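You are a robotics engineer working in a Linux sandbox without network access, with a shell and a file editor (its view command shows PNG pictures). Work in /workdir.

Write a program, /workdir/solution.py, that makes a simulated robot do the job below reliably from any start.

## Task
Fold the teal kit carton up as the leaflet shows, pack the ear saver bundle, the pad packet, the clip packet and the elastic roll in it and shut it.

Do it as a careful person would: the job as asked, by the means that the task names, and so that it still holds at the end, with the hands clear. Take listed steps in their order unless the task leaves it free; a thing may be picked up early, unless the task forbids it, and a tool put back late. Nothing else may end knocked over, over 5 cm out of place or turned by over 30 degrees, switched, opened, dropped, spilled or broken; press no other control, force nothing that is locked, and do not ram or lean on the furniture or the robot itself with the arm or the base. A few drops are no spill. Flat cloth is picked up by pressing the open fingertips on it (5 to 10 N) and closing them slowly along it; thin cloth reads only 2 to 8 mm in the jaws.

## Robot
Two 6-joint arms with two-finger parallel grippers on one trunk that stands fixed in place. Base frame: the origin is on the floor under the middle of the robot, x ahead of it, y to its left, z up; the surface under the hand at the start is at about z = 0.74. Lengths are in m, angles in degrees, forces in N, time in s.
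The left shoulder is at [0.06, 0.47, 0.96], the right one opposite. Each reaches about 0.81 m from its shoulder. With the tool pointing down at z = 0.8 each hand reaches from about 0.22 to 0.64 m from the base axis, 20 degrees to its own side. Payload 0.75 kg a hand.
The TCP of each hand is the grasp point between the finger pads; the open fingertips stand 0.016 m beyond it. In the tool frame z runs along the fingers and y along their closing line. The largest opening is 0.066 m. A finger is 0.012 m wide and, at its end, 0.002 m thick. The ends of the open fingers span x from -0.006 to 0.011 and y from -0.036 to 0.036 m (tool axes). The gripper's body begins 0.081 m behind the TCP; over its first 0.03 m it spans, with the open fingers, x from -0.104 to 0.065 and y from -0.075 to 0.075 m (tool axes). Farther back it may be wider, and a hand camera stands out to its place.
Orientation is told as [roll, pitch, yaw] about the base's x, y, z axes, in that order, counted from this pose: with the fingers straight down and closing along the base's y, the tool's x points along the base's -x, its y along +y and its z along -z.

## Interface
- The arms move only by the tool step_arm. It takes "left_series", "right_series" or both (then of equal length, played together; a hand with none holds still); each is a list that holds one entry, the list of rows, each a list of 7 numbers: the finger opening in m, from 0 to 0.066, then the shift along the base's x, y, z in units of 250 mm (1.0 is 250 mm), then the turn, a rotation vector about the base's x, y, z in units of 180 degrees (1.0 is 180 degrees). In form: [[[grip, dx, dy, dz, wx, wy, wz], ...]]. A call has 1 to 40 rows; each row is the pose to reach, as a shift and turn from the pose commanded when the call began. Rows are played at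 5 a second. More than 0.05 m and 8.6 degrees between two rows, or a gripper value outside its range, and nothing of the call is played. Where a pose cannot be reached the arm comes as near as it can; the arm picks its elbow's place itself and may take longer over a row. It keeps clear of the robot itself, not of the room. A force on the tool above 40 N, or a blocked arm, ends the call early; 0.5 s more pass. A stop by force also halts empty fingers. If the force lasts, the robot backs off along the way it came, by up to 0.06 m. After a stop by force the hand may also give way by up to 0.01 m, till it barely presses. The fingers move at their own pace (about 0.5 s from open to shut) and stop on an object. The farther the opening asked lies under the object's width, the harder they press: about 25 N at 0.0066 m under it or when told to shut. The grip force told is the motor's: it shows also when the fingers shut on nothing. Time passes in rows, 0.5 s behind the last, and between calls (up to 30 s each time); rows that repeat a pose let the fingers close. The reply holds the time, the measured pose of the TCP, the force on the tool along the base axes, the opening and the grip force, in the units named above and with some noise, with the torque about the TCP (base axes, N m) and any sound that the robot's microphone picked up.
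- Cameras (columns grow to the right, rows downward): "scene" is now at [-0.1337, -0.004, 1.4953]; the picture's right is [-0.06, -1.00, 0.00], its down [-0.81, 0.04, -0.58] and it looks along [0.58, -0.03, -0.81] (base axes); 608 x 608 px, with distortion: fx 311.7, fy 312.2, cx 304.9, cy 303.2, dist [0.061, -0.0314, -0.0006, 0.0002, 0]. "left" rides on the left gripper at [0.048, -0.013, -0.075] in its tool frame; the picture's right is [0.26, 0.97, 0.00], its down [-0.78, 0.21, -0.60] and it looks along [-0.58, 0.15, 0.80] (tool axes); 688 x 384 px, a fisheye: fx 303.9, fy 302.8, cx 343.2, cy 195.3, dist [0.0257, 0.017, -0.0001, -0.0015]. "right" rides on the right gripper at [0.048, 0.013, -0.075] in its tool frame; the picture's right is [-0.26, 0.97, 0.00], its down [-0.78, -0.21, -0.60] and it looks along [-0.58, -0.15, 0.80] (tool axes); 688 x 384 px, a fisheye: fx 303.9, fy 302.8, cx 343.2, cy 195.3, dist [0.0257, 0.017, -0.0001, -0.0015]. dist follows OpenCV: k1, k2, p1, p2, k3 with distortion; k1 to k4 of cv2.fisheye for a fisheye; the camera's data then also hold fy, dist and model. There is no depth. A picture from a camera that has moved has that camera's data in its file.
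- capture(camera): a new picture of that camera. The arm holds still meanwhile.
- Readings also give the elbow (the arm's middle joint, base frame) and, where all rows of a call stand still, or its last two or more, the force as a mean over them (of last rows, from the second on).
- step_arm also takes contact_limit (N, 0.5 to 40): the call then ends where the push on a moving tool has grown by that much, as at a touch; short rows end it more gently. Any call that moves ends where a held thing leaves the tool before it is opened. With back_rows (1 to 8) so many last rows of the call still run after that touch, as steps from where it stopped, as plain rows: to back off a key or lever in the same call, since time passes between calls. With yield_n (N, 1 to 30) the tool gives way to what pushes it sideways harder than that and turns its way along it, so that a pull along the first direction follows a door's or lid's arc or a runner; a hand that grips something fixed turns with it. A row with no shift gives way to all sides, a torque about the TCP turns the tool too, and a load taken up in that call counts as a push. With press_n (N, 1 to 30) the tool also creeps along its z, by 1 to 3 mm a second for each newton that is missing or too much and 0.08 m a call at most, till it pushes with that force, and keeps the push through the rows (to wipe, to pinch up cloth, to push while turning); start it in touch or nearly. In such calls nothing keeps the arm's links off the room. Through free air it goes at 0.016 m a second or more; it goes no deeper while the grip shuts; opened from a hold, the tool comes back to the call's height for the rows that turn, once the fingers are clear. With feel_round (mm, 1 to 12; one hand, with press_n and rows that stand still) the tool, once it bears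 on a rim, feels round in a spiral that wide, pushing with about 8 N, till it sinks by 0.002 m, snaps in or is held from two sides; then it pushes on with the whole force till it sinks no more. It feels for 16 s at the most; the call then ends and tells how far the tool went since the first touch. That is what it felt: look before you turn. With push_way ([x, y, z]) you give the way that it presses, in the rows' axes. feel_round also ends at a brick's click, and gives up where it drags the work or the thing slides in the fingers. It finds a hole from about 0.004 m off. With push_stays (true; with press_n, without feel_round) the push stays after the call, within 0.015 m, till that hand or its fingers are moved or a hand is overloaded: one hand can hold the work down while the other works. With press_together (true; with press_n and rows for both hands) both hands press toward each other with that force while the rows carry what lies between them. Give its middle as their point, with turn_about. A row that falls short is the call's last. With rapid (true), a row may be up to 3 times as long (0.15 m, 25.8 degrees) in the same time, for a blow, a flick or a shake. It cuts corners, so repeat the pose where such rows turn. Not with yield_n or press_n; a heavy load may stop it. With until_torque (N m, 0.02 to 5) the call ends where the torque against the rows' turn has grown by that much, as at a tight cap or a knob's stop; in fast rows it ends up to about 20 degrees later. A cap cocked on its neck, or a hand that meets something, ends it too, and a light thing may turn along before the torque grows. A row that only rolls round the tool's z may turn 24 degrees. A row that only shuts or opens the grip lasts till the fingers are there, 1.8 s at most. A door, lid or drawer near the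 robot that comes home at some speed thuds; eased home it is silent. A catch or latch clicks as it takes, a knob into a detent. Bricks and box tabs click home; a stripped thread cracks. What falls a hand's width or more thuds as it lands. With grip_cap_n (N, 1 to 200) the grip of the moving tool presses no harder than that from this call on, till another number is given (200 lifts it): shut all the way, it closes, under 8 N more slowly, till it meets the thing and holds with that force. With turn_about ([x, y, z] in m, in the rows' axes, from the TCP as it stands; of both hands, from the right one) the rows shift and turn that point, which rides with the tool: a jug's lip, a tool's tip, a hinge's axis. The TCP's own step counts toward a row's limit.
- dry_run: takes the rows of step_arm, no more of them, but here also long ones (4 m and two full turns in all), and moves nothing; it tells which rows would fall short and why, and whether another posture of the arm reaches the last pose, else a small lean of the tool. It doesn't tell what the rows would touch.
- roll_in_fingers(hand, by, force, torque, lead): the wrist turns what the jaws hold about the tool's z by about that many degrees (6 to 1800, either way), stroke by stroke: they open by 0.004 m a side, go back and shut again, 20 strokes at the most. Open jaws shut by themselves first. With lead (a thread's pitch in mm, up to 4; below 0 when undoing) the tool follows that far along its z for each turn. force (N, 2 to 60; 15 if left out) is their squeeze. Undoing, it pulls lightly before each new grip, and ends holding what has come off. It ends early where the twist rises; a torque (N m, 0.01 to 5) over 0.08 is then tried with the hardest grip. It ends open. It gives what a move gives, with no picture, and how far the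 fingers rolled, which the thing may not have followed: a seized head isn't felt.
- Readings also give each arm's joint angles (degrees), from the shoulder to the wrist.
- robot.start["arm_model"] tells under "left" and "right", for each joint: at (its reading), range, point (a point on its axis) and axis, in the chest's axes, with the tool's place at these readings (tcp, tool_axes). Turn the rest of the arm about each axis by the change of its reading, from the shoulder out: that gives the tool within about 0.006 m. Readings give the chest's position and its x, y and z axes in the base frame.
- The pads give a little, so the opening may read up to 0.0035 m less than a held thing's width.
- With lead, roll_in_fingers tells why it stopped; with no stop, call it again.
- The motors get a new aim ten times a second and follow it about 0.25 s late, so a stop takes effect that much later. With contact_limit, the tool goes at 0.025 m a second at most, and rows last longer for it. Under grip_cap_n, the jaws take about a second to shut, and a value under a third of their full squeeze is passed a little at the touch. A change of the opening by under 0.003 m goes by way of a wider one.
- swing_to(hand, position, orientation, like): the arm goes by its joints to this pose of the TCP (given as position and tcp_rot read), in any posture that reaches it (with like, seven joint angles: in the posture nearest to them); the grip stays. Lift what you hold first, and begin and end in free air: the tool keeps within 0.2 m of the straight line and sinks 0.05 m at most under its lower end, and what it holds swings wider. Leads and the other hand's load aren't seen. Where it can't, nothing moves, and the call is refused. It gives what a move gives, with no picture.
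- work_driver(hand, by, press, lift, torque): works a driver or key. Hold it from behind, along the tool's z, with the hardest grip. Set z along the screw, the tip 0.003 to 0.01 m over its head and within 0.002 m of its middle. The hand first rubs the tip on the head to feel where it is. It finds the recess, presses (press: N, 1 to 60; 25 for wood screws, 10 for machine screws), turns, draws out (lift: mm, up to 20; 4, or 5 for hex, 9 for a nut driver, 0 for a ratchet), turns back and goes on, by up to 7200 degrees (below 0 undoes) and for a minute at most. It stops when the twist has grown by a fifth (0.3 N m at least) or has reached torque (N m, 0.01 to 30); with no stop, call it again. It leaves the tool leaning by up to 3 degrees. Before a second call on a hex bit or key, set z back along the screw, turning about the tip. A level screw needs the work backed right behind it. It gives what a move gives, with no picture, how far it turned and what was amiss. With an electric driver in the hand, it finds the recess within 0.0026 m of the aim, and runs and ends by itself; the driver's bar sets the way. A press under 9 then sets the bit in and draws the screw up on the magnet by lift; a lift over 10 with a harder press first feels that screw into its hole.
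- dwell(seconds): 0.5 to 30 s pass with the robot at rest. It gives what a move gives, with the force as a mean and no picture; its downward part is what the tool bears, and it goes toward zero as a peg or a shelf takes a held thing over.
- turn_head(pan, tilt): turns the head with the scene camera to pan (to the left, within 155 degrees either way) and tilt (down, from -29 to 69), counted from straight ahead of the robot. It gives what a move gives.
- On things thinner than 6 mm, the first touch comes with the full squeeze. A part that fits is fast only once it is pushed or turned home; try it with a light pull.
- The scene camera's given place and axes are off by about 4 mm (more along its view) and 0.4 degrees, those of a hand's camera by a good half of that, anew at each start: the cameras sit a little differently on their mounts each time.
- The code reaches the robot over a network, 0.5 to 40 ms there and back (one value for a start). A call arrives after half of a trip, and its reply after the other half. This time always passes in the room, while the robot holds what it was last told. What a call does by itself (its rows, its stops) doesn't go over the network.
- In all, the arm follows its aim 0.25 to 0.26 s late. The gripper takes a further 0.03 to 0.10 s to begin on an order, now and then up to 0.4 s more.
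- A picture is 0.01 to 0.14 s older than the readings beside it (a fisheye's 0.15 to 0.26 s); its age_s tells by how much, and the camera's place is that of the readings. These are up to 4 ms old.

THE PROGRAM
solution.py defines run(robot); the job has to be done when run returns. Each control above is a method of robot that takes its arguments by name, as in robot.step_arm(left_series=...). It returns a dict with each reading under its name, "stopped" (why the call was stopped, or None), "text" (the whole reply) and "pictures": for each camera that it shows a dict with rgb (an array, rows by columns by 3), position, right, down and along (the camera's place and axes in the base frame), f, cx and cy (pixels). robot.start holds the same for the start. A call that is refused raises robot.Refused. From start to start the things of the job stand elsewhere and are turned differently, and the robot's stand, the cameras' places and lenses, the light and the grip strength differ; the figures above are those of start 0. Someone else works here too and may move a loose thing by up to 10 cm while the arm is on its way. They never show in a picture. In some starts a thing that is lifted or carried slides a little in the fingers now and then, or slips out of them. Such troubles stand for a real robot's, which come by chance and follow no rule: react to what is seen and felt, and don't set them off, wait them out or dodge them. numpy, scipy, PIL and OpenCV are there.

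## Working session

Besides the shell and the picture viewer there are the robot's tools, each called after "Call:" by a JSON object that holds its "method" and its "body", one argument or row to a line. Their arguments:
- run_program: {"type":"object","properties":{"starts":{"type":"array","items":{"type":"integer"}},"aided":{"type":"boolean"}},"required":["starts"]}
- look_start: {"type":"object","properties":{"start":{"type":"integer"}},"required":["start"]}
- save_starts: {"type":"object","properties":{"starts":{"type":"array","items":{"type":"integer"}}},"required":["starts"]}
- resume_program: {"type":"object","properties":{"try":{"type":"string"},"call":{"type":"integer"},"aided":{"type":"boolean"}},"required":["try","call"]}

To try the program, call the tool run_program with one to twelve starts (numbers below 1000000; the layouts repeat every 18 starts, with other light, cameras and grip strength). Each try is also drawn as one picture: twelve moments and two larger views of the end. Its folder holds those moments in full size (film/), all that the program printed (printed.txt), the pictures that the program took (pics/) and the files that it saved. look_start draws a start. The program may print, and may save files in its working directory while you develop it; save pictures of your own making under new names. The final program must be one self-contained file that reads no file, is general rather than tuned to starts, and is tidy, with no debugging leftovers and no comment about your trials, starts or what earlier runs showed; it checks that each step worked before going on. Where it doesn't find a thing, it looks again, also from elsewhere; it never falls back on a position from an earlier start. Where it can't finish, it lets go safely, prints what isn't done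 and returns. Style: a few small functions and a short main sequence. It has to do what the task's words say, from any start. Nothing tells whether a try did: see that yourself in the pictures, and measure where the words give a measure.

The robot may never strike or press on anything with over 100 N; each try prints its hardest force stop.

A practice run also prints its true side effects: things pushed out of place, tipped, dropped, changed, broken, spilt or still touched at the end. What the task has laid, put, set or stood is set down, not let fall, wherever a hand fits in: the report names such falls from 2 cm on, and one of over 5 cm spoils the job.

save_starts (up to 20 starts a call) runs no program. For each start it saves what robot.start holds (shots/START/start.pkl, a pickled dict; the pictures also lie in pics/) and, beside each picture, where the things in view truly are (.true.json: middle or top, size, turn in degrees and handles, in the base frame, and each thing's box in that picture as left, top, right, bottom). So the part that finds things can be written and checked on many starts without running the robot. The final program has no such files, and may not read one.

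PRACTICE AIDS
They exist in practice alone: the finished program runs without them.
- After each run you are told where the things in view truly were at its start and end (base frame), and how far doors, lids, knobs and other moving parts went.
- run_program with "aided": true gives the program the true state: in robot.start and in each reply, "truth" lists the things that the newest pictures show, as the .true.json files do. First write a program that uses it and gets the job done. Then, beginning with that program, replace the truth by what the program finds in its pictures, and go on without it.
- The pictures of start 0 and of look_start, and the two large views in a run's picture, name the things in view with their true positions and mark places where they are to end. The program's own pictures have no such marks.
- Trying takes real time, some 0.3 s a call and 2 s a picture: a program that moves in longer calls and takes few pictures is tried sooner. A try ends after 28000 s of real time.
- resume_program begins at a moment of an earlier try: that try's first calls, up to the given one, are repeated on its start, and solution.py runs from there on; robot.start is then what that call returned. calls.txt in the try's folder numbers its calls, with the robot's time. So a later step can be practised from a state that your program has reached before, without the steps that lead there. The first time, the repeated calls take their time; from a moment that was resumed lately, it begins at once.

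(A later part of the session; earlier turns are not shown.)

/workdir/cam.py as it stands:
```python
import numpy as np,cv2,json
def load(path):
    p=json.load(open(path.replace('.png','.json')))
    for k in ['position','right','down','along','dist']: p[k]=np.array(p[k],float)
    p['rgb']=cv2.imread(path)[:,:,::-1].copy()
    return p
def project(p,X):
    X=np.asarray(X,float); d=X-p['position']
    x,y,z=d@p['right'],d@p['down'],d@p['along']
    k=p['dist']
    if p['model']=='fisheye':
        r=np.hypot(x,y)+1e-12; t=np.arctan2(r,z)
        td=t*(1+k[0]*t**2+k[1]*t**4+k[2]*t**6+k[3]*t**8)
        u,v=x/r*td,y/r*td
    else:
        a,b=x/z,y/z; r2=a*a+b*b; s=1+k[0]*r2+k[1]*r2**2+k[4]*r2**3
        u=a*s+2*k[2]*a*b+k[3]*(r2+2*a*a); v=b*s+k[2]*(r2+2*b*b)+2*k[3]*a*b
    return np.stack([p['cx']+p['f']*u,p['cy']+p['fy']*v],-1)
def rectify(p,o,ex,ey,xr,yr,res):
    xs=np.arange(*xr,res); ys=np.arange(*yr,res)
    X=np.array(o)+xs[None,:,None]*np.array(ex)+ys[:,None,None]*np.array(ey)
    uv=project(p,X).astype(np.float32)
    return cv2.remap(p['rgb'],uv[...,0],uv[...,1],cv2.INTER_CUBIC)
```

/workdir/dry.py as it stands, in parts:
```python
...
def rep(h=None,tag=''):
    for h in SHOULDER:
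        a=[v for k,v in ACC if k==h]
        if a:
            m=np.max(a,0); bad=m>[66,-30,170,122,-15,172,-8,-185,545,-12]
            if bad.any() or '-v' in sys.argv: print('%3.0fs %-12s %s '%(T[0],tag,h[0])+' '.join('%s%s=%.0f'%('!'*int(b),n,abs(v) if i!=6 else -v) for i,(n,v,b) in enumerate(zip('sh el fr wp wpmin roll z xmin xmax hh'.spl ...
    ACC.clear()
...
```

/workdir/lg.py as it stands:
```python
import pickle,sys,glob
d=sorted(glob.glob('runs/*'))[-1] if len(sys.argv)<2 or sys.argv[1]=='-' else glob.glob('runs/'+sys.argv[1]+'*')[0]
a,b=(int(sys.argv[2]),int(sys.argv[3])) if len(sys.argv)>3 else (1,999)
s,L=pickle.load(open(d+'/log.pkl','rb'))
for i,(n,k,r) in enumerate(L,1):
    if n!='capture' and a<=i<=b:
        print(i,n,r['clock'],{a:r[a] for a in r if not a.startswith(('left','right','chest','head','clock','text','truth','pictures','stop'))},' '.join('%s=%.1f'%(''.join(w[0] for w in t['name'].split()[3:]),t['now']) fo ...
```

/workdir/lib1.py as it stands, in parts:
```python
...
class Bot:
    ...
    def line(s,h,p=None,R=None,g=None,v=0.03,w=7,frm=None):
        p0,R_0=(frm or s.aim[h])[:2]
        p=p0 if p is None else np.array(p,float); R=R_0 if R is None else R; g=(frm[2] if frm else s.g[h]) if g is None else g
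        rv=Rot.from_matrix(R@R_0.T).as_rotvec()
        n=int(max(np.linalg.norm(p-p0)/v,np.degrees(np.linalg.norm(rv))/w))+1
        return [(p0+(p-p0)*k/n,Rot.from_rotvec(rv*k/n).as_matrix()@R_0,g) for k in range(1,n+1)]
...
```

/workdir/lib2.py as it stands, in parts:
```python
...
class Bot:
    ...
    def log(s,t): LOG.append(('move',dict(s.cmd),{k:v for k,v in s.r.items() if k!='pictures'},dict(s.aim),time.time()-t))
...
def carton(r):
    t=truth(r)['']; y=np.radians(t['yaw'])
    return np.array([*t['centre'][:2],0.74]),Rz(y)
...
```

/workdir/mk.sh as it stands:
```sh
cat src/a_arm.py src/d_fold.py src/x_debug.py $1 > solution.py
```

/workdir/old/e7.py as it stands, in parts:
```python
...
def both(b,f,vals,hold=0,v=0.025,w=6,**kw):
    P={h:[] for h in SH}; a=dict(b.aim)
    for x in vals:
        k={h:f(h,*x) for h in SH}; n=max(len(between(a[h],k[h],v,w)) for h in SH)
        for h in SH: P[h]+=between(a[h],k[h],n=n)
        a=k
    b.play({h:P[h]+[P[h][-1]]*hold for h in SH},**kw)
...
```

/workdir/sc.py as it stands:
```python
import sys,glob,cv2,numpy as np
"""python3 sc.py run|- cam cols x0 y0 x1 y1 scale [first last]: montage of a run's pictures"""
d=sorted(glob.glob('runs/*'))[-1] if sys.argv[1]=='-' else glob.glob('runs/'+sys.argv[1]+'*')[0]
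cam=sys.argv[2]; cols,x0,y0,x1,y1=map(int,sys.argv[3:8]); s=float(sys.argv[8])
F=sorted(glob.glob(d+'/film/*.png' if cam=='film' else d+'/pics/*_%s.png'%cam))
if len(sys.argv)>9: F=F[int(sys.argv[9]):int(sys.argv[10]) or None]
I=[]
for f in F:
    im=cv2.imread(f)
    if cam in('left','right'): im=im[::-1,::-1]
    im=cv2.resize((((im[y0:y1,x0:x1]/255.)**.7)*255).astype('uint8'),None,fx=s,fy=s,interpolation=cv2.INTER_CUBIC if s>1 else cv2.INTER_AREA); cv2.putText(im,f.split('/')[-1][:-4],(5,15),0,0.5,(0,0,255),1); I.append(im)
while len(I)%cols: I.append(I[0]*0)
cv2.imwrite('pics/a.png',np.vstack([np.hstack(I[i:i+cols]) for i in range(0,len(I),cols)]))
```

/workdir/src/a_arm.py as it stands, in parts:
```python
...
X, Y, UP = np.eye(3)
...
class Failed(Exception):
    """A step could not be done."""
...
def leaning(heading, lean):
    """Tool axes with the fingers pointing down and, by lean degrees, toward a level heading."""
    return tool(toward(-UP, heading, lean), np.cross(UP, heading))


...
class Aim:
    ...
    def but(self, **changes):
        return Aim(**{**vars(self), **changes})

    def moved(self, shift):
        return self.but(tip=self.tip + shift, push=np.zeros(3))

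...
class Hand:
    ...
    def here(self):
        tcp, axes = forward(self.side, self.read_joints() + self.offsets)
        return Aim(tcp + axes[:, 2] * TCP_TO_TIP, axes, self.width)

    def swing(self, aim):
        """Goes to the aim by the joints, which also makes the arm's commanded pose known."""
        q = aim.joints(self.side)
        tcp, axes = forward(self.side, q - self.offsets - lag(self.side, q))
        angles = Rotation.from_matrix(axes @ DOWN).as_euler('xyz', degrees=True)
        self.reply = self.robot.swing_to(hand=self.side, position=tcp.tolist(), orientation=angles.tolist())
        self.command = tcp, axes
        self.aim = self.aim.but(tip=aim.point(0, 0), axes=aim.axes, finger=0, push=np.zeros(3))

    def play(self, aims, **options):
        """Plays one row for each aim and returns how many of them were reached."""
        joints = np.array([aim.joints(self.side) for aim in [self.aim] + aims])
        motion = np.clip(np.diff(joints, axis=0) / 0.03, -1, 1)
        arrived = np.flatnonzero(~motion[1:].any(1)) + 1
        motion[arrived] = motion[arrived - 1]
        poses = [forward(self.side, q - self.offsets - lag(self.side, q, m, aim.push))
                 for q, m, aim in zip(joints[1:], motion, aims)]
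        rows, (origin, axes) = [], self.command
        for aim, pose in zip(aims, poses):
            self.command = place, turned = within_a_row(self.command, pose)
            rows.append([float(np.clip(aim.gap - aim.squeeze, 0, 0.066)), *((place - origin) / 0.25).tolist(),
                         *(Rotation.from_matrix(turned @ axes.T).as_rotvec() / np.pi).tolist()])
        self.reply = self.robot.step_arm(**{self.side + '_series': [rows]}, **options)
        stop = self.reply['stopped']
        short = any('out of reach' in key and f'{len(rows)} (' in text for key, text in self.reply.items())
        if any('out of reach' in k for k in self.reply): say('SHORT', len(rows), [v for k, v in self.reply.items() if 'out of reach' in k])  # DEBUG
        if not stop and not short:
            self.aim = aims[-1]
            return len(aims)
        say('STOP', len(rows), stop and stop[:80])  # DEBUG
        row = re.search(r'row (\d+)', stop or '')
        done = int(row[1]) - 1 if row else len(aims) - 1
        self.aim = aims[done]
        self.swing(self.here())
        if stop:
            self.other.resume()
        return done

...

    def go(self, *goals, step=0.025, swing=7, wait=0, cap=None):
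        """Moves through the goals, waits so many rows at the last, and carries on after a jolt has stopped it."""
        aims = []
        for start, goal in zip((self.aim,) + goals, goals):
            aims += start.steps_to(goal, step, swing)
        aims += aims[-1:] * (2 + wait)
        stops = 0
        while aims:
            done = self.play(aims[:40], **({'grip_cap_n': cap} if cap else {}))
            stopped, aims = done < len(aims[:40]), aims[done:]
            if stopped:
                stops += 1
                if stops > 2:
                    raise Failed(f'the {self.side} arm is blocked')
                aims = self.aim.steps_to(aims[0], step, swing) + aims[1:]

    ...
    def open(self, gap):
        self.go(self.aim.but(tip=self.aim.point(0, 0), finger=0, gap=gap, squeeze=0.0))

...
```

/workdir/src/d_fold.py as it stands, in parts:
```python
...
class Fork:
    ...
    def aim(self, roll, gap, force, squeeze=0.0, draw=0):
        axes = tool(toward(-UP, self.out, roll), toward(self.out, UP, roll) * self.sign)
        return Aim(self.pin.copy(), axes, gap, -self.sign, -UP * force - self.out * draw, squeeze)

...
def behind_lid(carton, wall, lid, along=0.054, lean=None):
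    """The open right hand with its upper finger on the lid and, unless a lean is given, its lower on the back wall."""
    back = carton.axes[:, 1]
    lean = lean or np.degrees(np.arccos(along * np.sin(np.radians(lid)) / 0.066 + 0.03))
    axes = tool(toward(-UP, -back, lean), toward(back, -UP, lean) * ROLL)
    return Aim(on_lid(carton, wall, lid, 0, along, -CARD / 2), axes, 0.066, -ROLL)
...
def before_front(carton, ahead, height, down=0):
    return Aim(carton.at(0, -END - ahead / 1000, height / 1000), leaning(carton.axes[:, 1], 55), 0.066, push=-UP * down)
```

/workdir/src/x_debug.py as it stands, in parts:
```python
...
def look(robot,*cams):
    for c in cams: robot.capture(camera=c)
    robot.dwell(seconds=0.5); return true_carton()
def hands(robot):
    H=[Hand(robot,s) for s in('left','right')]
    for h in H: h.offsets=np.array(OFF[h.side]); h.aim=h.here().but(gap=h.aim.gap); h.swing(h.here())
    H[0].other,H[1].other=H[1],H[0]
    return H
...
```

View /workdir/pics/a.png

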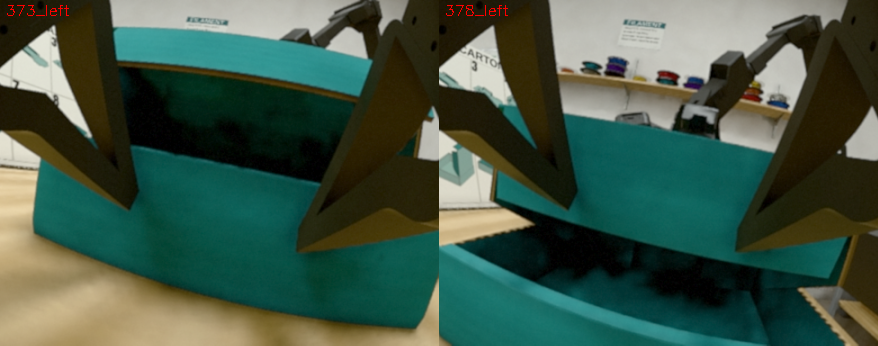

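```bash
cd /workdir && python3 - <<'E'
s=open('src/a_arm.py').read()
a=s.index('        self.aim = aims[done]'); b=s.index('    def go(self')
s=s[:a]+'''        self.aim, held = aims[done], self.other.aim
        self.take_stock()
        if held.push.any():
            self.other.go(held)
        return done

    def take_stock(self):
        """Makes the commanded poses of both arms known again, since a stop of either resets both."""
        for _ in range(4):
            if all(hand.swing(hand.here()) for hand in (self, self.other)):
                return
        raise Failed('the arms keep stopping')

'''+s[b:]
s=s.replace('''finger=0, push=np.zeros(3))

    def play''','''finger=0, push=np.zeros(3))
        return not self.reply['stopped']

    def play''')
s=s.replace("self.reply = self.robot.swing_to(hand=self.side, position=tcp.tolist(), orientation=angles.tolist())","self.reply = self.other.reply = self.robot.swing_to(hand=self.side, position=tcp.tolist(),\n                                                            orientation=angles.tolist())")
s=s.replace("self.reply = self.robot.step_arm(","self.reply = self.other.reply = self.robot.step_arm(")
open('src/a_arm.py','w').write(s)
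s=open('src/x_debug.py').read()
s=s.replace('''; h.swing(h.here())
    H[0].other,H[1].other=H[1],H[0]''','''
    H[0].other,H[1].other=H[1],H[0]; H[0].take_stock()''')
open('src/x_debug.py','w').write(s)
s=open('src/d_fold.py').read()
s=s.replace(' / 0.066 + 0.03))',' / 0.066 + 0.01))').replace('leaning(carton.axes[:, 1], 55), 0.066','leaning(carton.axes[:, 1], 47), 0.066')
open('src/d_fold.py','w').write(s)
E
cat > m2.py <<'E'
def main(robot):
    left,right=hands(robot); c=look(robot,'left'); right.go(behind_lid(c,90,68)); rep(right)
    left.go(before_front(c,24,50),before_front(c,24,106)); left.go(before_front(c,-16,106),step=0.006); rep(left,'tuck')
    left.go(before_front(c,-15,66),step=0.008); rep(left,'dragged')
    right.go(behind_lid(c,90,81).but(push=-UP*4),step=0.004); rep(right,'81')
    look(robot,'left'); rep(right)
    left.go(before_front(c,20,70)); look(robot,'left'); rep(left)
    left.go(before_front(c,20,115),before_front(c,-28,115),before_front(c,-28,75)); rep(left)
    left.go(before_front(c,-28,59,2),step=0.005,wait=25); rep(left,'shut')
    right.go(right.aim.moved(-right.aim.axes[:,2]*0.12)); left.go(before_front(c,-28,90),before_front(c,60,130)); look(robot,'scene','left'); rep(right); robot.dwell(seconds=30); rep(right)
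E
sh mk.sh m2.py && python3 dry.py .368 -.047 180
```

```text
time 29
```

Call:
{"method": "resume_program", "body": {
  "try": "052_start7",
  "call": 310,
  "aided": true
}}

```text
start 7: the program ran to its end; ended at 734 s after 22 calls; force stops 0; side effects: none; picture: runs/053_start7/film.png
truly, at the start (base frame, m): teal kit carton middle [0.392, -0.112, 0.741], turned 157.0 degrees; ear saver bundle middle [0.268, 0.258, 0.75], turned 41.0 degrees; teal kit carton inside top [0.392, -0.113, 0.743], turned 157.0 degrees; pad packet middle [0.545, 0.148, 0.751], turned -6.0 degrees; clip packet middle [0.456, 0.219, 0.751], turned -101.0 degrees; elastic roll middle [0.308, 0.144, 0.75], turned 180.0 degrees; teal kit carton right side middle [0.279, -0.064, 0.741], turned to 0.0 degrees (shut 90.0, open 0.0); teal kit carton right front ear middle [0.329, 0.054, 0.741], turned to -0.0 degrees (shut 90.0, open 0.0); shield visor middle [0.499, 0.49, 0.82], turned -93.0 degrees; wide pad middle [0.245, 0.38, 0.749], turned -85.0 degrees; teal kit carton front wall middle [0.442, 0.006, 0.741], turned to -0.0 degrees (shut 90.0, open 0.0); chin guard middle [0.391, 0.49, 0.747], turned -88.0 degrees; teal kit carton right back ear middle [0.229, -0.182, 0.741], turned to 0.0 degrees (shut 90.0, open 0.0); teal kit carton wall top middle [0.454, 0.034, 0.741], turned to -0.0 degrees (shut 90.0, open 0.0); wide pad middle [0.245, 0.45, 0.749], turned -88.0 degrees; teal kit carton inner wall middle [0.465, 0.061, 0.741], turned to 0.0 degrees (shut 90.0, open 0.0)
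truly, at the end (base frame, m): teal kit carton middle [0.368, -0.047, 0.741], turned 179.0 degrees; ear saver bundle middle [0.268, 0.258, 0.75], turned 41.0 degrees; pad packet middle [0.545, 0.148, 0.751], turned -6.0 degrees; clip packet middle [0.456, 0.219, 0.751], turned -101.0 degrees; elastic roll middle [0.308, 0.144, 0.75], turned 180.0 degrees; teal kit carton wall top middle [0.371, 0.051, 0.795], turned to 85.5 degrees (shut 90.0, open 0.0); teal kit carton front wall middle [0.371, 0.055, 0.768], turned to 89.5 degrees (shut 90.0, open 0.0); teal kit carton inner wall middle [0.371, 0.047, 0.769], turned to 93.7 degrees (shut 90.0, open 0.0); teal kit carton back wall middle [0.366, -0.15, 0.768], turned to 88.2 degrees (shut 90.0, open 0.0); teal kit carton right front ear middle [0.303, 0.053, 0.768], turned to 89.6 degrees (shut 90.0, open 0.0); teal kit carton right back ear middle [0.299, -0.142, 0.768], turned to 93.5 degrees (shut 90.0, open 0.0); teal kit carton lid middle [0.368, -0.054, 0.791], turned to 93.7 degrees (shut 90.0, open 0.0); teal kit carton right lid wing middle [0.277, -0.049, 0.77], turned to 92.5 degrees (shut 90.0, open 0.0); teal kit carton left side middle [0.464, -0.05, 0.768], turned to 90.7 degrees (shut 90.0, open 0.0); teal kit carton right side middle [0.272, -0.045, 0.768], turned to 89.8 degrees (shut 90.0, open 0.0); wide pad middle [0.245, 0.38, 0.749], turned -85.0 degrees
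truly, parts that move: teal kit carton right side turns from 90 (shut) to 0 (open) degrees: 0 at the start, 0 to 90 on the way, 89.8 at the end; teal kit carton right front ear turns from 90 (shut) to 0 (open) degrees: -0 at the start, -0 to 89.6 on the way, 89.6 at the end; teal kit carton front wall turns from 90 (shut) to 0 (open) degrees: -0 at the start, -0 to 89.8 on the way, 89.5 at the end; teal kit carton right back ear turns from 90 (shut) to 0 (open) degrees: 0 at the start, 0 to 172 on the way, 93.5 at the end; teal kit carton wall top turns from 90 (shut) to 0 (open) degrees: -0 at the start, -0 to 85.9 on the way, 85.5 at the end; teal kit carton inner wall turns from 90 (shut) to 0 (open) degrees: 0 at the start, 0 to 93.7 on the way, 93.7 at the end; teal kit carton left lid wing turns from 90 (shut) to 0 (open) degrees: 89.8 at the start, 71.4 to 160.5 on the way, 93 at the end; teal kit carton lid turns from 90 (shut) to 0 (open) degrees: 0 at the start, -1.8 to 93.7 on the way, 93.7 at the end
```

```bash
cd /workdir && D=$(ls -d runs/*|tail -1); cat $D/out.txt; python3 lg.py - 22 30|cut -c1-150; python3 sc.py - left 3 100 0 588 384 0.8
```

```text
5  r e0,0,1 F-2,-1,0 g65.5/0 wt=86 fw=90 iw=94 bw=91 lf=70 lbe=100 rbe=99 l=66 llw=93 rlw=92 C368,-47,741/179/0
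7 tuck l e1,3,-2 F-5,4,-1 g65.8/0 lf=97 
8 dragged l e2,2,0 F1,2,-2 g65.8/0 lf=106 rbe=94 l=76 C369,-47,741/179/0
9 81 r e1,-2,-1 F5,0,3 g65.5/0 lf=109 bw=89 l=83 C368,-48,741/179/0
11  r e1,-2,-1 F5,0,3 g65.5/0 C368,-49,741/179/0
14  l e0,-0,-0 F2,-2,-3 g65.8/0 lf=94 C368,-48,741/179/0
15  l e-0,1,0 F-6,6,0 g65.8/0 lf=91 l=88 
16 shut l e0,-0,-1 F5,-4,-1 g65.8/0 lf=86 lbe=95 l=94 C368,-48,741/178/0
21  r e1,0,-1 F0,1,-4 g65.5/0 ls=91 rs=90 C368,-47,741/179/0
22  r e1,0,-1 F0,1,-4 g65.5/0 
22 dwell 734.5 {} bw=88.2 fw=89.5 iw=93.7 lbe=94.7 llw=93.0 ls=90.7 l=93.7 rbe=93.5 rlw=92.5 rs=89.8 wt=85.5
```

View /workdir/pics/a.png

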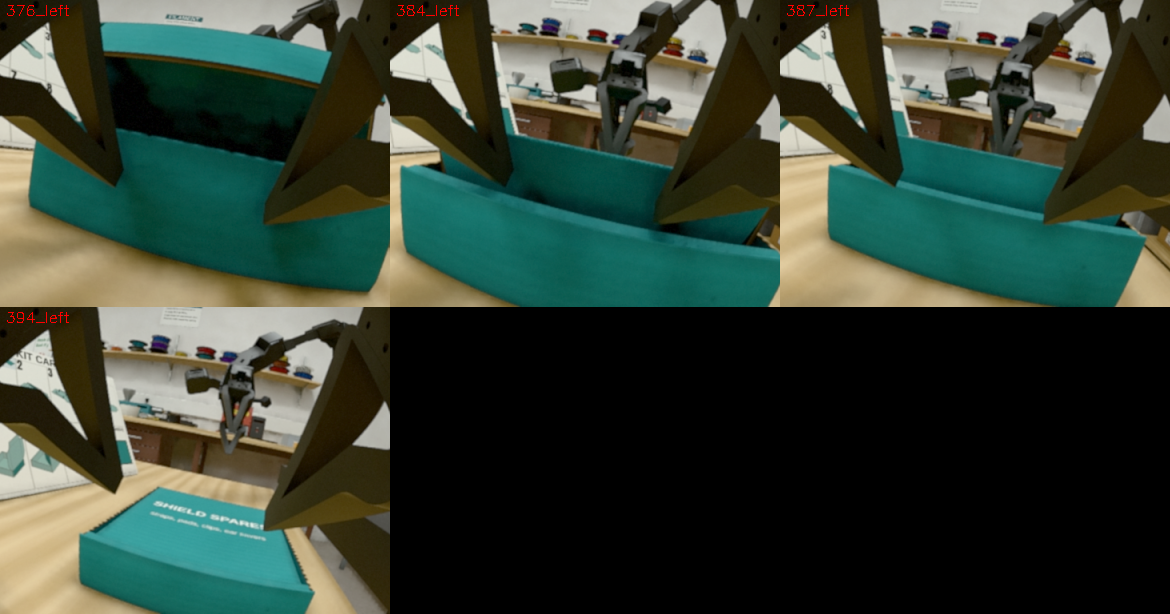

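```bash
cd /workdir && cp m2.py old/m_close.py && python3 - <<'E'
import pickle,json,glob,numpy as np
s,L=pickle.load(open('runs/053_start7/log.pkl','rb'))
for n,k,r in L:
    if n=='capture': print(list(r.keys()),{a:(list(b.keys())) for a,b in r['pictures'].items()}); break
for i in range(18):
    st=pickle.load(open(f'shots/{i}/start.pkl','rb')); T={}
    for f in glob.glob(f'shots/{i}/pics/*.true.json'):
        j=json.load(open(f)); j=j if isinstance(j,list) else j.get('things',j)
        for t in j: T[t['name']]=t
    g=lambda n:'%d,%d'%tuple(np.array(T[n]['centre'][:2])*1000) if n in T else '-'
    wp=min([t['centre'][1] for f in glob.glob(f'shots/{i}/pics/*.true.json') for t in json.load(open(f)) if t['name'] in('wide pad','temple pad')]+[9])
    print(i,'C',g('teal kit carton'),T['teal kit carton']['centre'][2],'|',*[g(n) for n in('ear saver bundle','pad packet','clip packet','elastic roll')],'| vis',g('shield visor'),'pad',wp,st['head pan, tilt'],st['chest position'])
print(sorted(set(T)))
import os
print([(os.path.basename(d),len(glob.glob(d+'/pics/*.png')),os.path.exists(d+'/log.pkl')) for d in sorted(glob.glob('runs/*')) if len(glob.glob(d+'/pics/*.png'))>5])
E
```

```text
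['stopped', 'text', 'taken', 'truth', 'pictures'] {'left': ['position', 'right', 'down', 'along', 'f', 'cx', 'cy', 'fy', 'dist', 'model', 'age_s', 'rgb']}Traceback (most recent call last):
  File "<stdin>", line 11, in <module>
TypeError: string indices must be integers, not 'str'
```

```bash
cd /workdir && python3 - <<'E'
from cam import *
import glob
I=[]
for i in (1,2,5,8,12,13,14,11):
    p=load(glob.glob(f'shots/{i}/pics/*scene.png')[0])
    im=rectify(p,[0,0,0.74],[0,-1,0],[-1,0,0],(-0.55,0.75),(-0.72,-0.14),0.0022)[:,:,::-1].copy()
    for y in(0,0.2): cv2.line(im,(int((0.55-y)/.0022),0),(int((0.55-y)/.0022),300),(0,0,255),1)
    cv2.putText(im,str(i),(5,15),0,0.6,(0,0,255),2); I.append(im)
cv2.imwrite('pics/a.png',np.vstack([np.hstack(I[i:i+2]) for i in range(0,8,2)]))
E
```

```text
(no output)
```

View /workdir/pics/a.png

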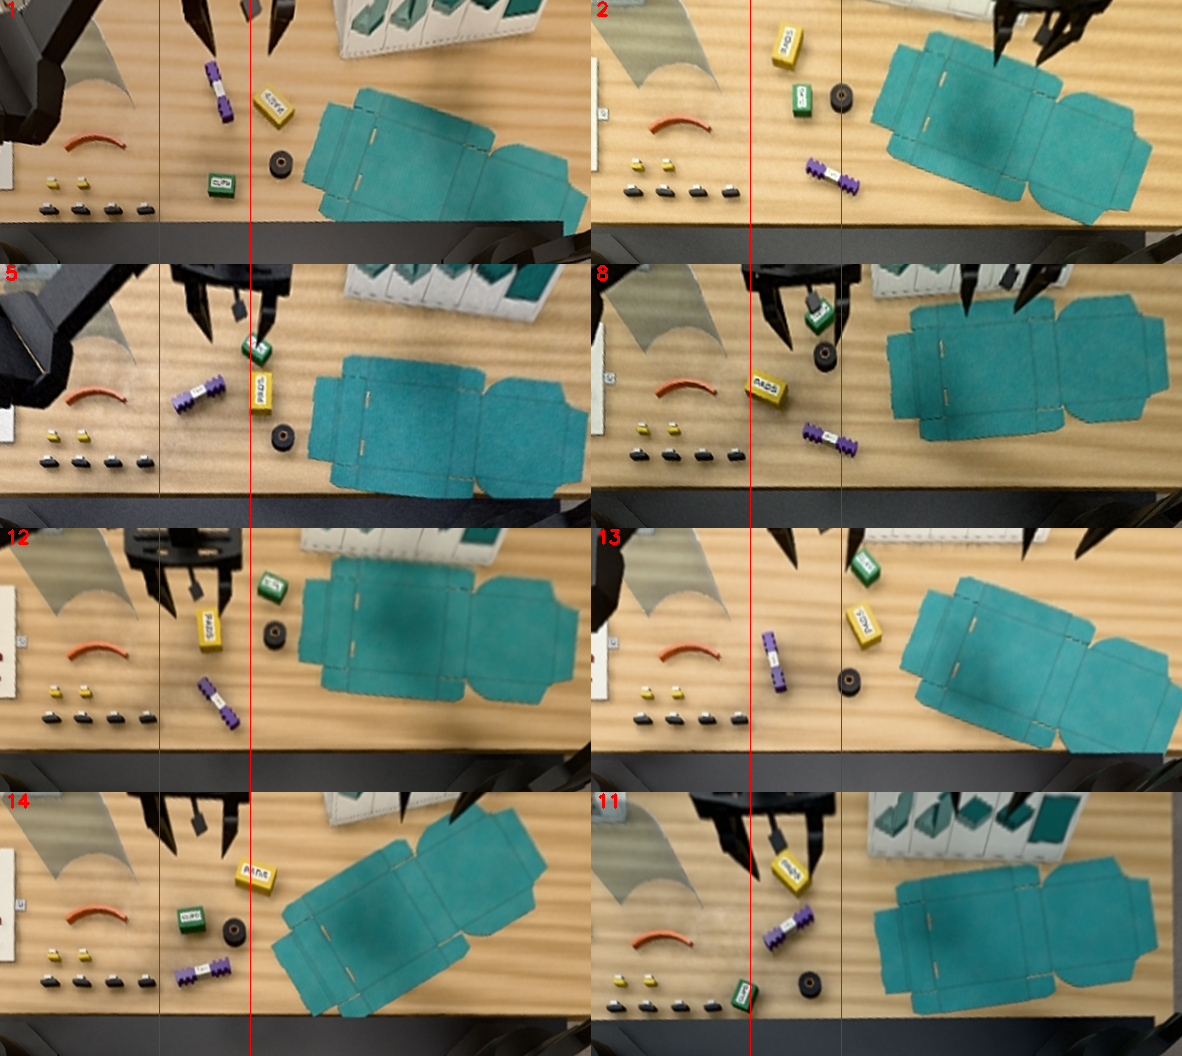

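```bash
cd /workdir && python3 - <<'E'
import pickle,json,glob,numpy as np,os
j=json.load(open(glob.glob('shots/1/pics/*scene.true.json')[0])); print(type(j),list(j)[:5] if isinstance(j,dict) else '')
key=[k for k in j if isinstance(j[k],list)][0]
for i in range(18):
    st=pickle.load(open(f'shots/{i}/start.pkl','rb')); T={}; A=[]
    for f in glob.glob(f'shots/{i}/pics/*.true.json'): A+=json.load(open(f))[key]
    T={t['name']:t for t in A}
    g=lambda n:'%d,%d'%tuple(np.array(T[n]['centre'][:2])*1000) if n in T else '-'
    print(i,'C',g('teal kit carton'),T['teal kit carton']['centre'][2],'|',*[g(n) for n in('ear saver bundle','pad packet','clip packet','elastic roll')],'| vis',g('shield visor'),st['head pan, tilt'],st['chest position'][2])
print([n for n in sorted(set(T)) if 'teal' not in n])
print([(os.path.basename(d),len(glob.glob(d+'/pics/*.png'))) for d in sorted(glob.glob('runs/*')) if len(glob.glob(d+'/pics/*.png'))>7 and os.path.exists(d+'/log.pkl')])
E
```

```text
<class 'dict'> ['time_s', 'things']
0 C 444,-228 0.741 | 297,33 518,70 508,167 254,193 | vis 499,391 [-3.2, 54.4] 0.9598
1 C 325,-341 0.741 | 493,67 462,-49 293,63 337,-65 | vis - [-10.9, 50.8] 0.9601
2 C 467,-305 0.741 | 326,8 608,105 490,74 497,-11 | vis - [-12.0, 45.0] 0.9601
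3 C 389,-296 0.741 | 234,28 474,28 318,253 369,20 | vis - [-2.2, 61.2] 0.9601
4 C 319,-191 0.741 | 409,223 515,31 273,116 437,118 | vis 499,391 [-2.8, 63.7] 0.96
5 C 374,-347 0.741 | 441,112 442,-23 540,-14 345,-71 | vis - [-16.2, 44.9] 0.9601
6 C 304,-138 0.741 | 243,178 487,204 389,292 558,21 | vis 499,491 [-5.9, 49.5] 0.96
7 C 392,-112 0.741 | 268,258 545,148 456,219 308,144 | vis 499,490 [-5.6, 61.5] 0.96
8 C 487,-317 0.741 | 326,26 435,163 591,47 506,36 | vis - [-8.1, 51.2] 0.9599
9 C 416,-192 0.741 | 381,146 519,286 238,269 574,88 | vis 499,491 [-8.1, 62.4] 0.9599
10 C 315,-141 0.741 | 256,166 483,163 577,136 552,15 | vis - [6.6, 53.4] 0.96
11 C 391,-295 0.741 | 412,113 528,105 264,209 288,68 | vis - [-8.1, 50.2] 0.96
12 C 493,-318 0.741 | 324,75 482,94 574,-42 472,-47 | vis - [-16.2, 43.2] 0.9599
13 C 419,-347 0.741 | 415,153 492,-39 616,-43 370,-8 | vis - [-10.1, 61.2] 0.9599
14 C 410,-268 0.741 | 314,107 519,-6 425,132 399,39 | vis - [-18.2, 59.0] 0.9598
15 C 357,-235 0.741 | 251,267 485,66 224,69 505,-46 | vis - [-9.6, 59.4] 0.9599
16 C 319,-160 0.741 | 297,149 541,161 338,270 408,134 | vis 499,440 [-2.7, 48.0] 0.9599
17 C 311,-159 0.741 | 248,143 297,274 352,132 443,167 | vis - [3.2, 58.6] 0.9601
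['clip packet', 'ear saver bundle', 'elastic roll', 'pad packet', 'wide pad']
[('005_start7', 15), ('006_start10', 11), ('007_start7', 32), ('009_start7', 8), ('011_start7', 8), ('016_start7', 8), ('017_start7', 9), ('025_start7', 9), ('026_start7', 8), ('027_start7', 8), ('028_start7', 10), ('029_start7', 8), ('047_start7', 10), ('048_start7', 9), ('050_start7', 8), ('051_start7', 12), ('052_start7', 12)]
```

```bash
cd /workdir && cat > mkset.py <<'E'
"""collects looks (pictures + readings + truth) of the practice runs into looks.pkl"""
import pickle,glob,os,sys,numpy as np
OUT=[]
for d in sorted(glob.glob('runs/*')):
    if not os.path.exists(d+'/log.pkl') or not int(sys.argv[1])<=int(d[5:8])<=int(sys.argv[2]): continue
    try: s,L=pickle.load(open(d+'/log.pkl','rb'))
    except Exception as e: continue
    last=s; cur=None; A={}
    for i,(n,k,r) in enumerate(L):
        if n=='capture':
            if cur is None: cur=dict(run=d[5:],call=i+1,reply={a:b for a,b in last.items() if a not in('pictures','truth')},pics={},T={}); OUT.append(cur)
            cur['pics'].update(r['pictures'])
        elif n!='dwell': cur=None
        if n!='capture': last=r
        if cur is not None: cur['T'].update({t['name'].replace('teal kit carton','').strip():t for t in r.get('truth',[])})
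OUT=[o for o in OUT if '' in o['T']]
pickle.dump(OUT,open(sys.argv[3],'wb'))
import collections
print(len(OUT),collections.Counter(o['run'][:3] for o in OUT))
E
python3 mkset.py 1 53 looks.pkl; python3 - <<'E'
import pickle,cv2,numpy as np
L=pickle.load(open('/workdir/looks.pkl','rb'))
P=[(o['run'][:3],o['call'],c,p) for o in L for c,p in o['pics'].items() if c!='scene']
print(len(P))
I=[]
for r,n,c,p in P[3::len(P)//12][:12]:
    im=cv2.resize(p['rgb'][:,:,::-1],None,fx=.5,fy=.5,interpolation=cv2.INTER_AREA); cv2.putText(im,f'{r} {n} {c}',(5,15),0,.5,(0,0,255),1); I.append(im)
cv2.imwrite('/workdir/pics/a.png',np.vstack([np.hstack(I[i:i+4]) for i in range(0,12,4)]))
E
```

```text
Traceback (most recent call last):
  File "/workdir/mkset.py", line 9, in <module>
    for i,(n,k,r) in enumerate(L):
          ^^^^^^^
ValueError: too many values to unpack (expected 3)
Traceback (most recent call last):
  File "<stdin>", line 2, in <module>
FileNotFoundError: [Errno 2] No such file or directory: '/workdir/looks.pkl'
```

View /workdir/pics/a.png

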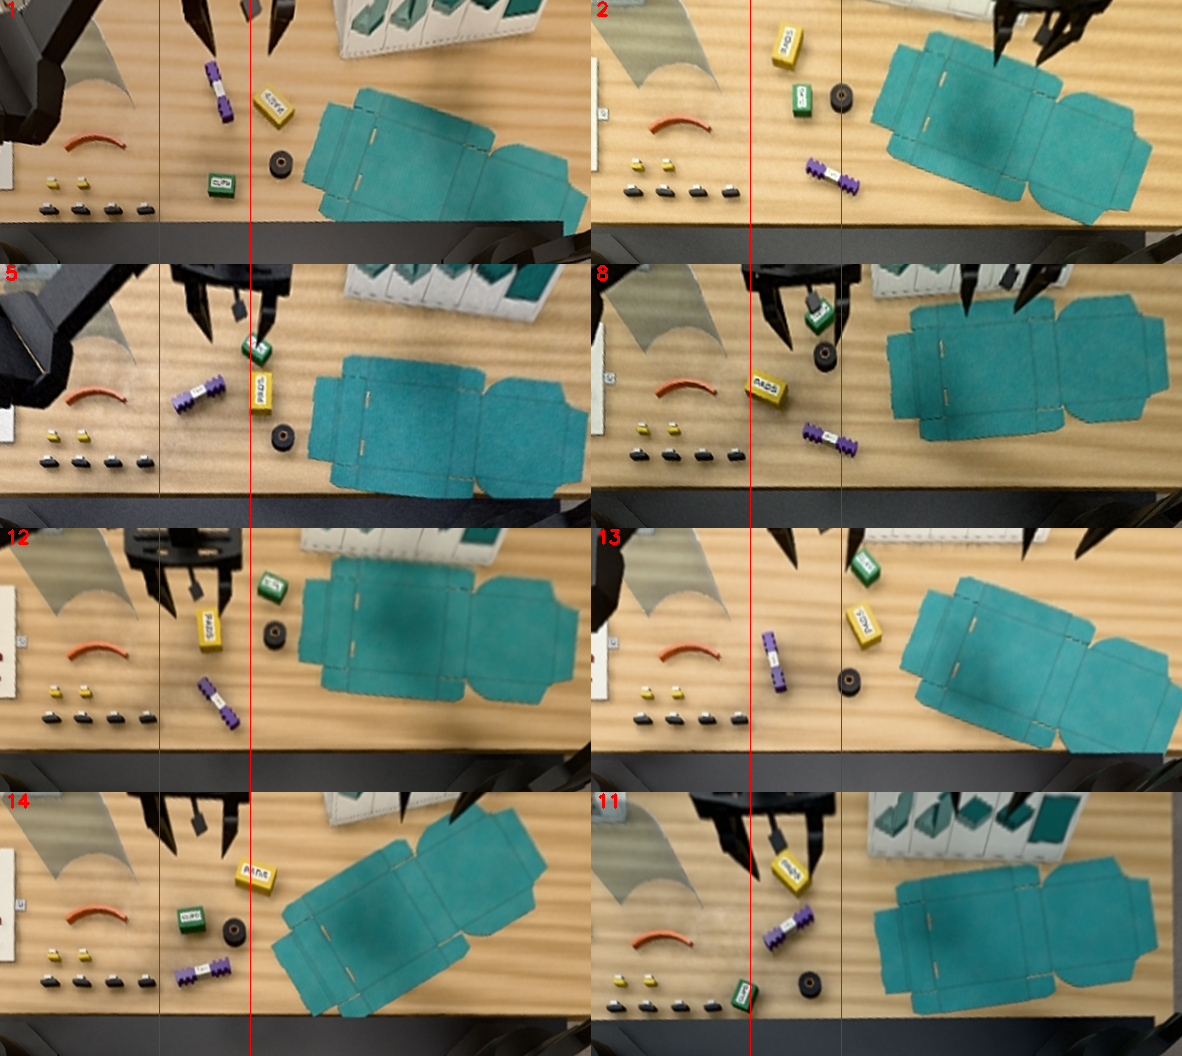

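```bash
cd /workdir && python3 - <<'E'
import pickle,glob,os
for d in sorted(glob.glob('runs/*')):
    if os.path.exists(d+'/log.pkl'):
        x=pickle.load(open(d+'/log.pkl','rb'))
        try: e=x[1][0]; print(d[5:8],[type(a).__name__[0] for a in e],end='; ')
        except Exception as ex: print(d[5:8],'?',end='; ')
E
grep -n "LOG" lib0.py lib1.py lib2.py | cut -c1-220
```

```text
005 ['s', 'd', 'd']; 006 ['s', 'd', 'd']; 007 ['s', 'd', 'd', 'd', 'f']; 008 ['s', 'd', 'd', 'd', 'f']; 008 ['s', 'd', 'd', 'd', 'f']; 009 ['s', 'd', 'd', 'd', 'f']; 010 ['s', 'd', 'd', 'd', 'f']; 011 ['s', 'd', 'd', 'd', 'f']; 012 ['s', 'd', 'd', 'd', 'f']; 013 ?; 014 ['s', 'd', 'd', 'd', 'f']; 015 ['s', 'd', 'd', 'd', 'f']; 016 ['s', 'd', 'd', 'd', 'f']; 017 ['s', 'd', 'd', 'd', 'f']; 018 ['s', 'd', 'd', 'd', 'f']; 019 ['s', 'd', 'd', 'd', 'f']; 020 ['s', 'd', 'd', 'd', 'f']; 021 ['s', 'd', 'd', 'd', 'f']; 022 ['s', 'd', 'd', 'd', 'f']; 023 ['s', 'd', 'd', 'd', 'f']; 024 ['s', 'd', 'd', 'd', 'f']; 025 ['s', 'd', 'd', 'd', 'f']; 026 ['s', 'd', 'd', 'd', 'f']; 027 ['s', 'd', 'd', 'd', 'f']; 028 ['s', 'd', 'd', 'd', 'f']; 029 ['s', 'd', 'd', 'd', 'f']; 030 ['s', 'd', 'd']; 031 ['s', 'd', 'd']; 032 ['s', 'd', 'd']; 033 ['s', 'd', 'd']; 034 ['s', 'd', 'd']; 035 ['s', 'd', 'd']; 036 ['s', 'd', 'd']; 037 ['s', 'd', 'd']; 038 ['s', 'd', 'd']; 039 ['s', 'd', 'd']; 040 ['s', 'd', 'd']; 041 ['s', 'd', 'd']; 042 ['s', 'd', 'd']; 043 ['s', 'd', 'd']; 044 ['s', 'd', 'd']; 045 ['s', 'd', 'd']; 046 ['s', 'd', 'd']; 047 ['s', 'd', 'd']; 048 ['s', 'd', 'd']; 049 ['s', 'd', 'd']; 050 ['s', 'd', 'd']; 051 ['s', 'd', 'd']; 052 ['s', 'd', 'd']; 053 ['s', 'd', 'd']; lib0.py:5:LOG=[]
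lib0.py:23:            LOG.append(('move',dict(s.cmd),{k:v for k,v in s.r.items() if k!='pictures'}))
lib0.py:40:        LOG.append(('pic',c,r,{k:v for k,v in s.r.items() if k!='pictures'}))
lib0.py:42:def save(robot): pickle.dump((robot.start,LOG),open('log.pkl','wb'))
lib1.py:28:LOG=[]
lib1.py:35:    def log(s,t): LOG.append(('move',dict(s.cmd),{k:v for k,v in s.r.items() if k!='pictures'},dict(s.aim),time.time()-t))
lib1.py:73:        LOG.append(('pic',c,r,{k:v for k,v in s.r.items() if k!='pictures'},time.time()-t))
lib1.py:76:    pickle.dump((robot.start,LOG),open('log.pkl','wb'))
lib1.py:77:    print('real time moves %.0f pics %.0f'%(sum(l[-1] for l in LOG if l[0]=='move'),sum(l[-1] for l in LOG if l[0]=='pic')))
lib2.py:31:LOG=[]; OUT=open('out.txt','w') if __name__!='lib2' else None
lib2.py:55:    def log(s,t): LOG.append(('move',dict(s.cmd),{k:v for k,v in s.r.items() if k!='pictures'},dict(s.aim),time.time()-t))
lib2.py:98:        LOG.append(('pic',c,r,{k:v for k,v in s.r.items() if k!='pictures'},time.time()-t))
lib2.py:102:        say(len(LOG),tag,h[0],'e%.1f,%.1f,%.1f'%tuple((p+R@k['t']-k['p'])*1000),'F%.0f,%.0f,%.0f'%tuple(s.r[h+'_contact_force']),'g%.1f/%.0f'%(s.r[h+'_width']*1000,s.r[h+'_grip_force']),angs(s.r))
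lib2.py:104:    pickle.dump((robot.start,LOG),open('log.pkl','wb'))
lib2.py:105:    print('real time moves %.0f pics %.0f'%(sum(l[-1] for l in LOG if l[0]=='move'),sum(l[-1] for l in LOG if l[0]=='pic')))
```

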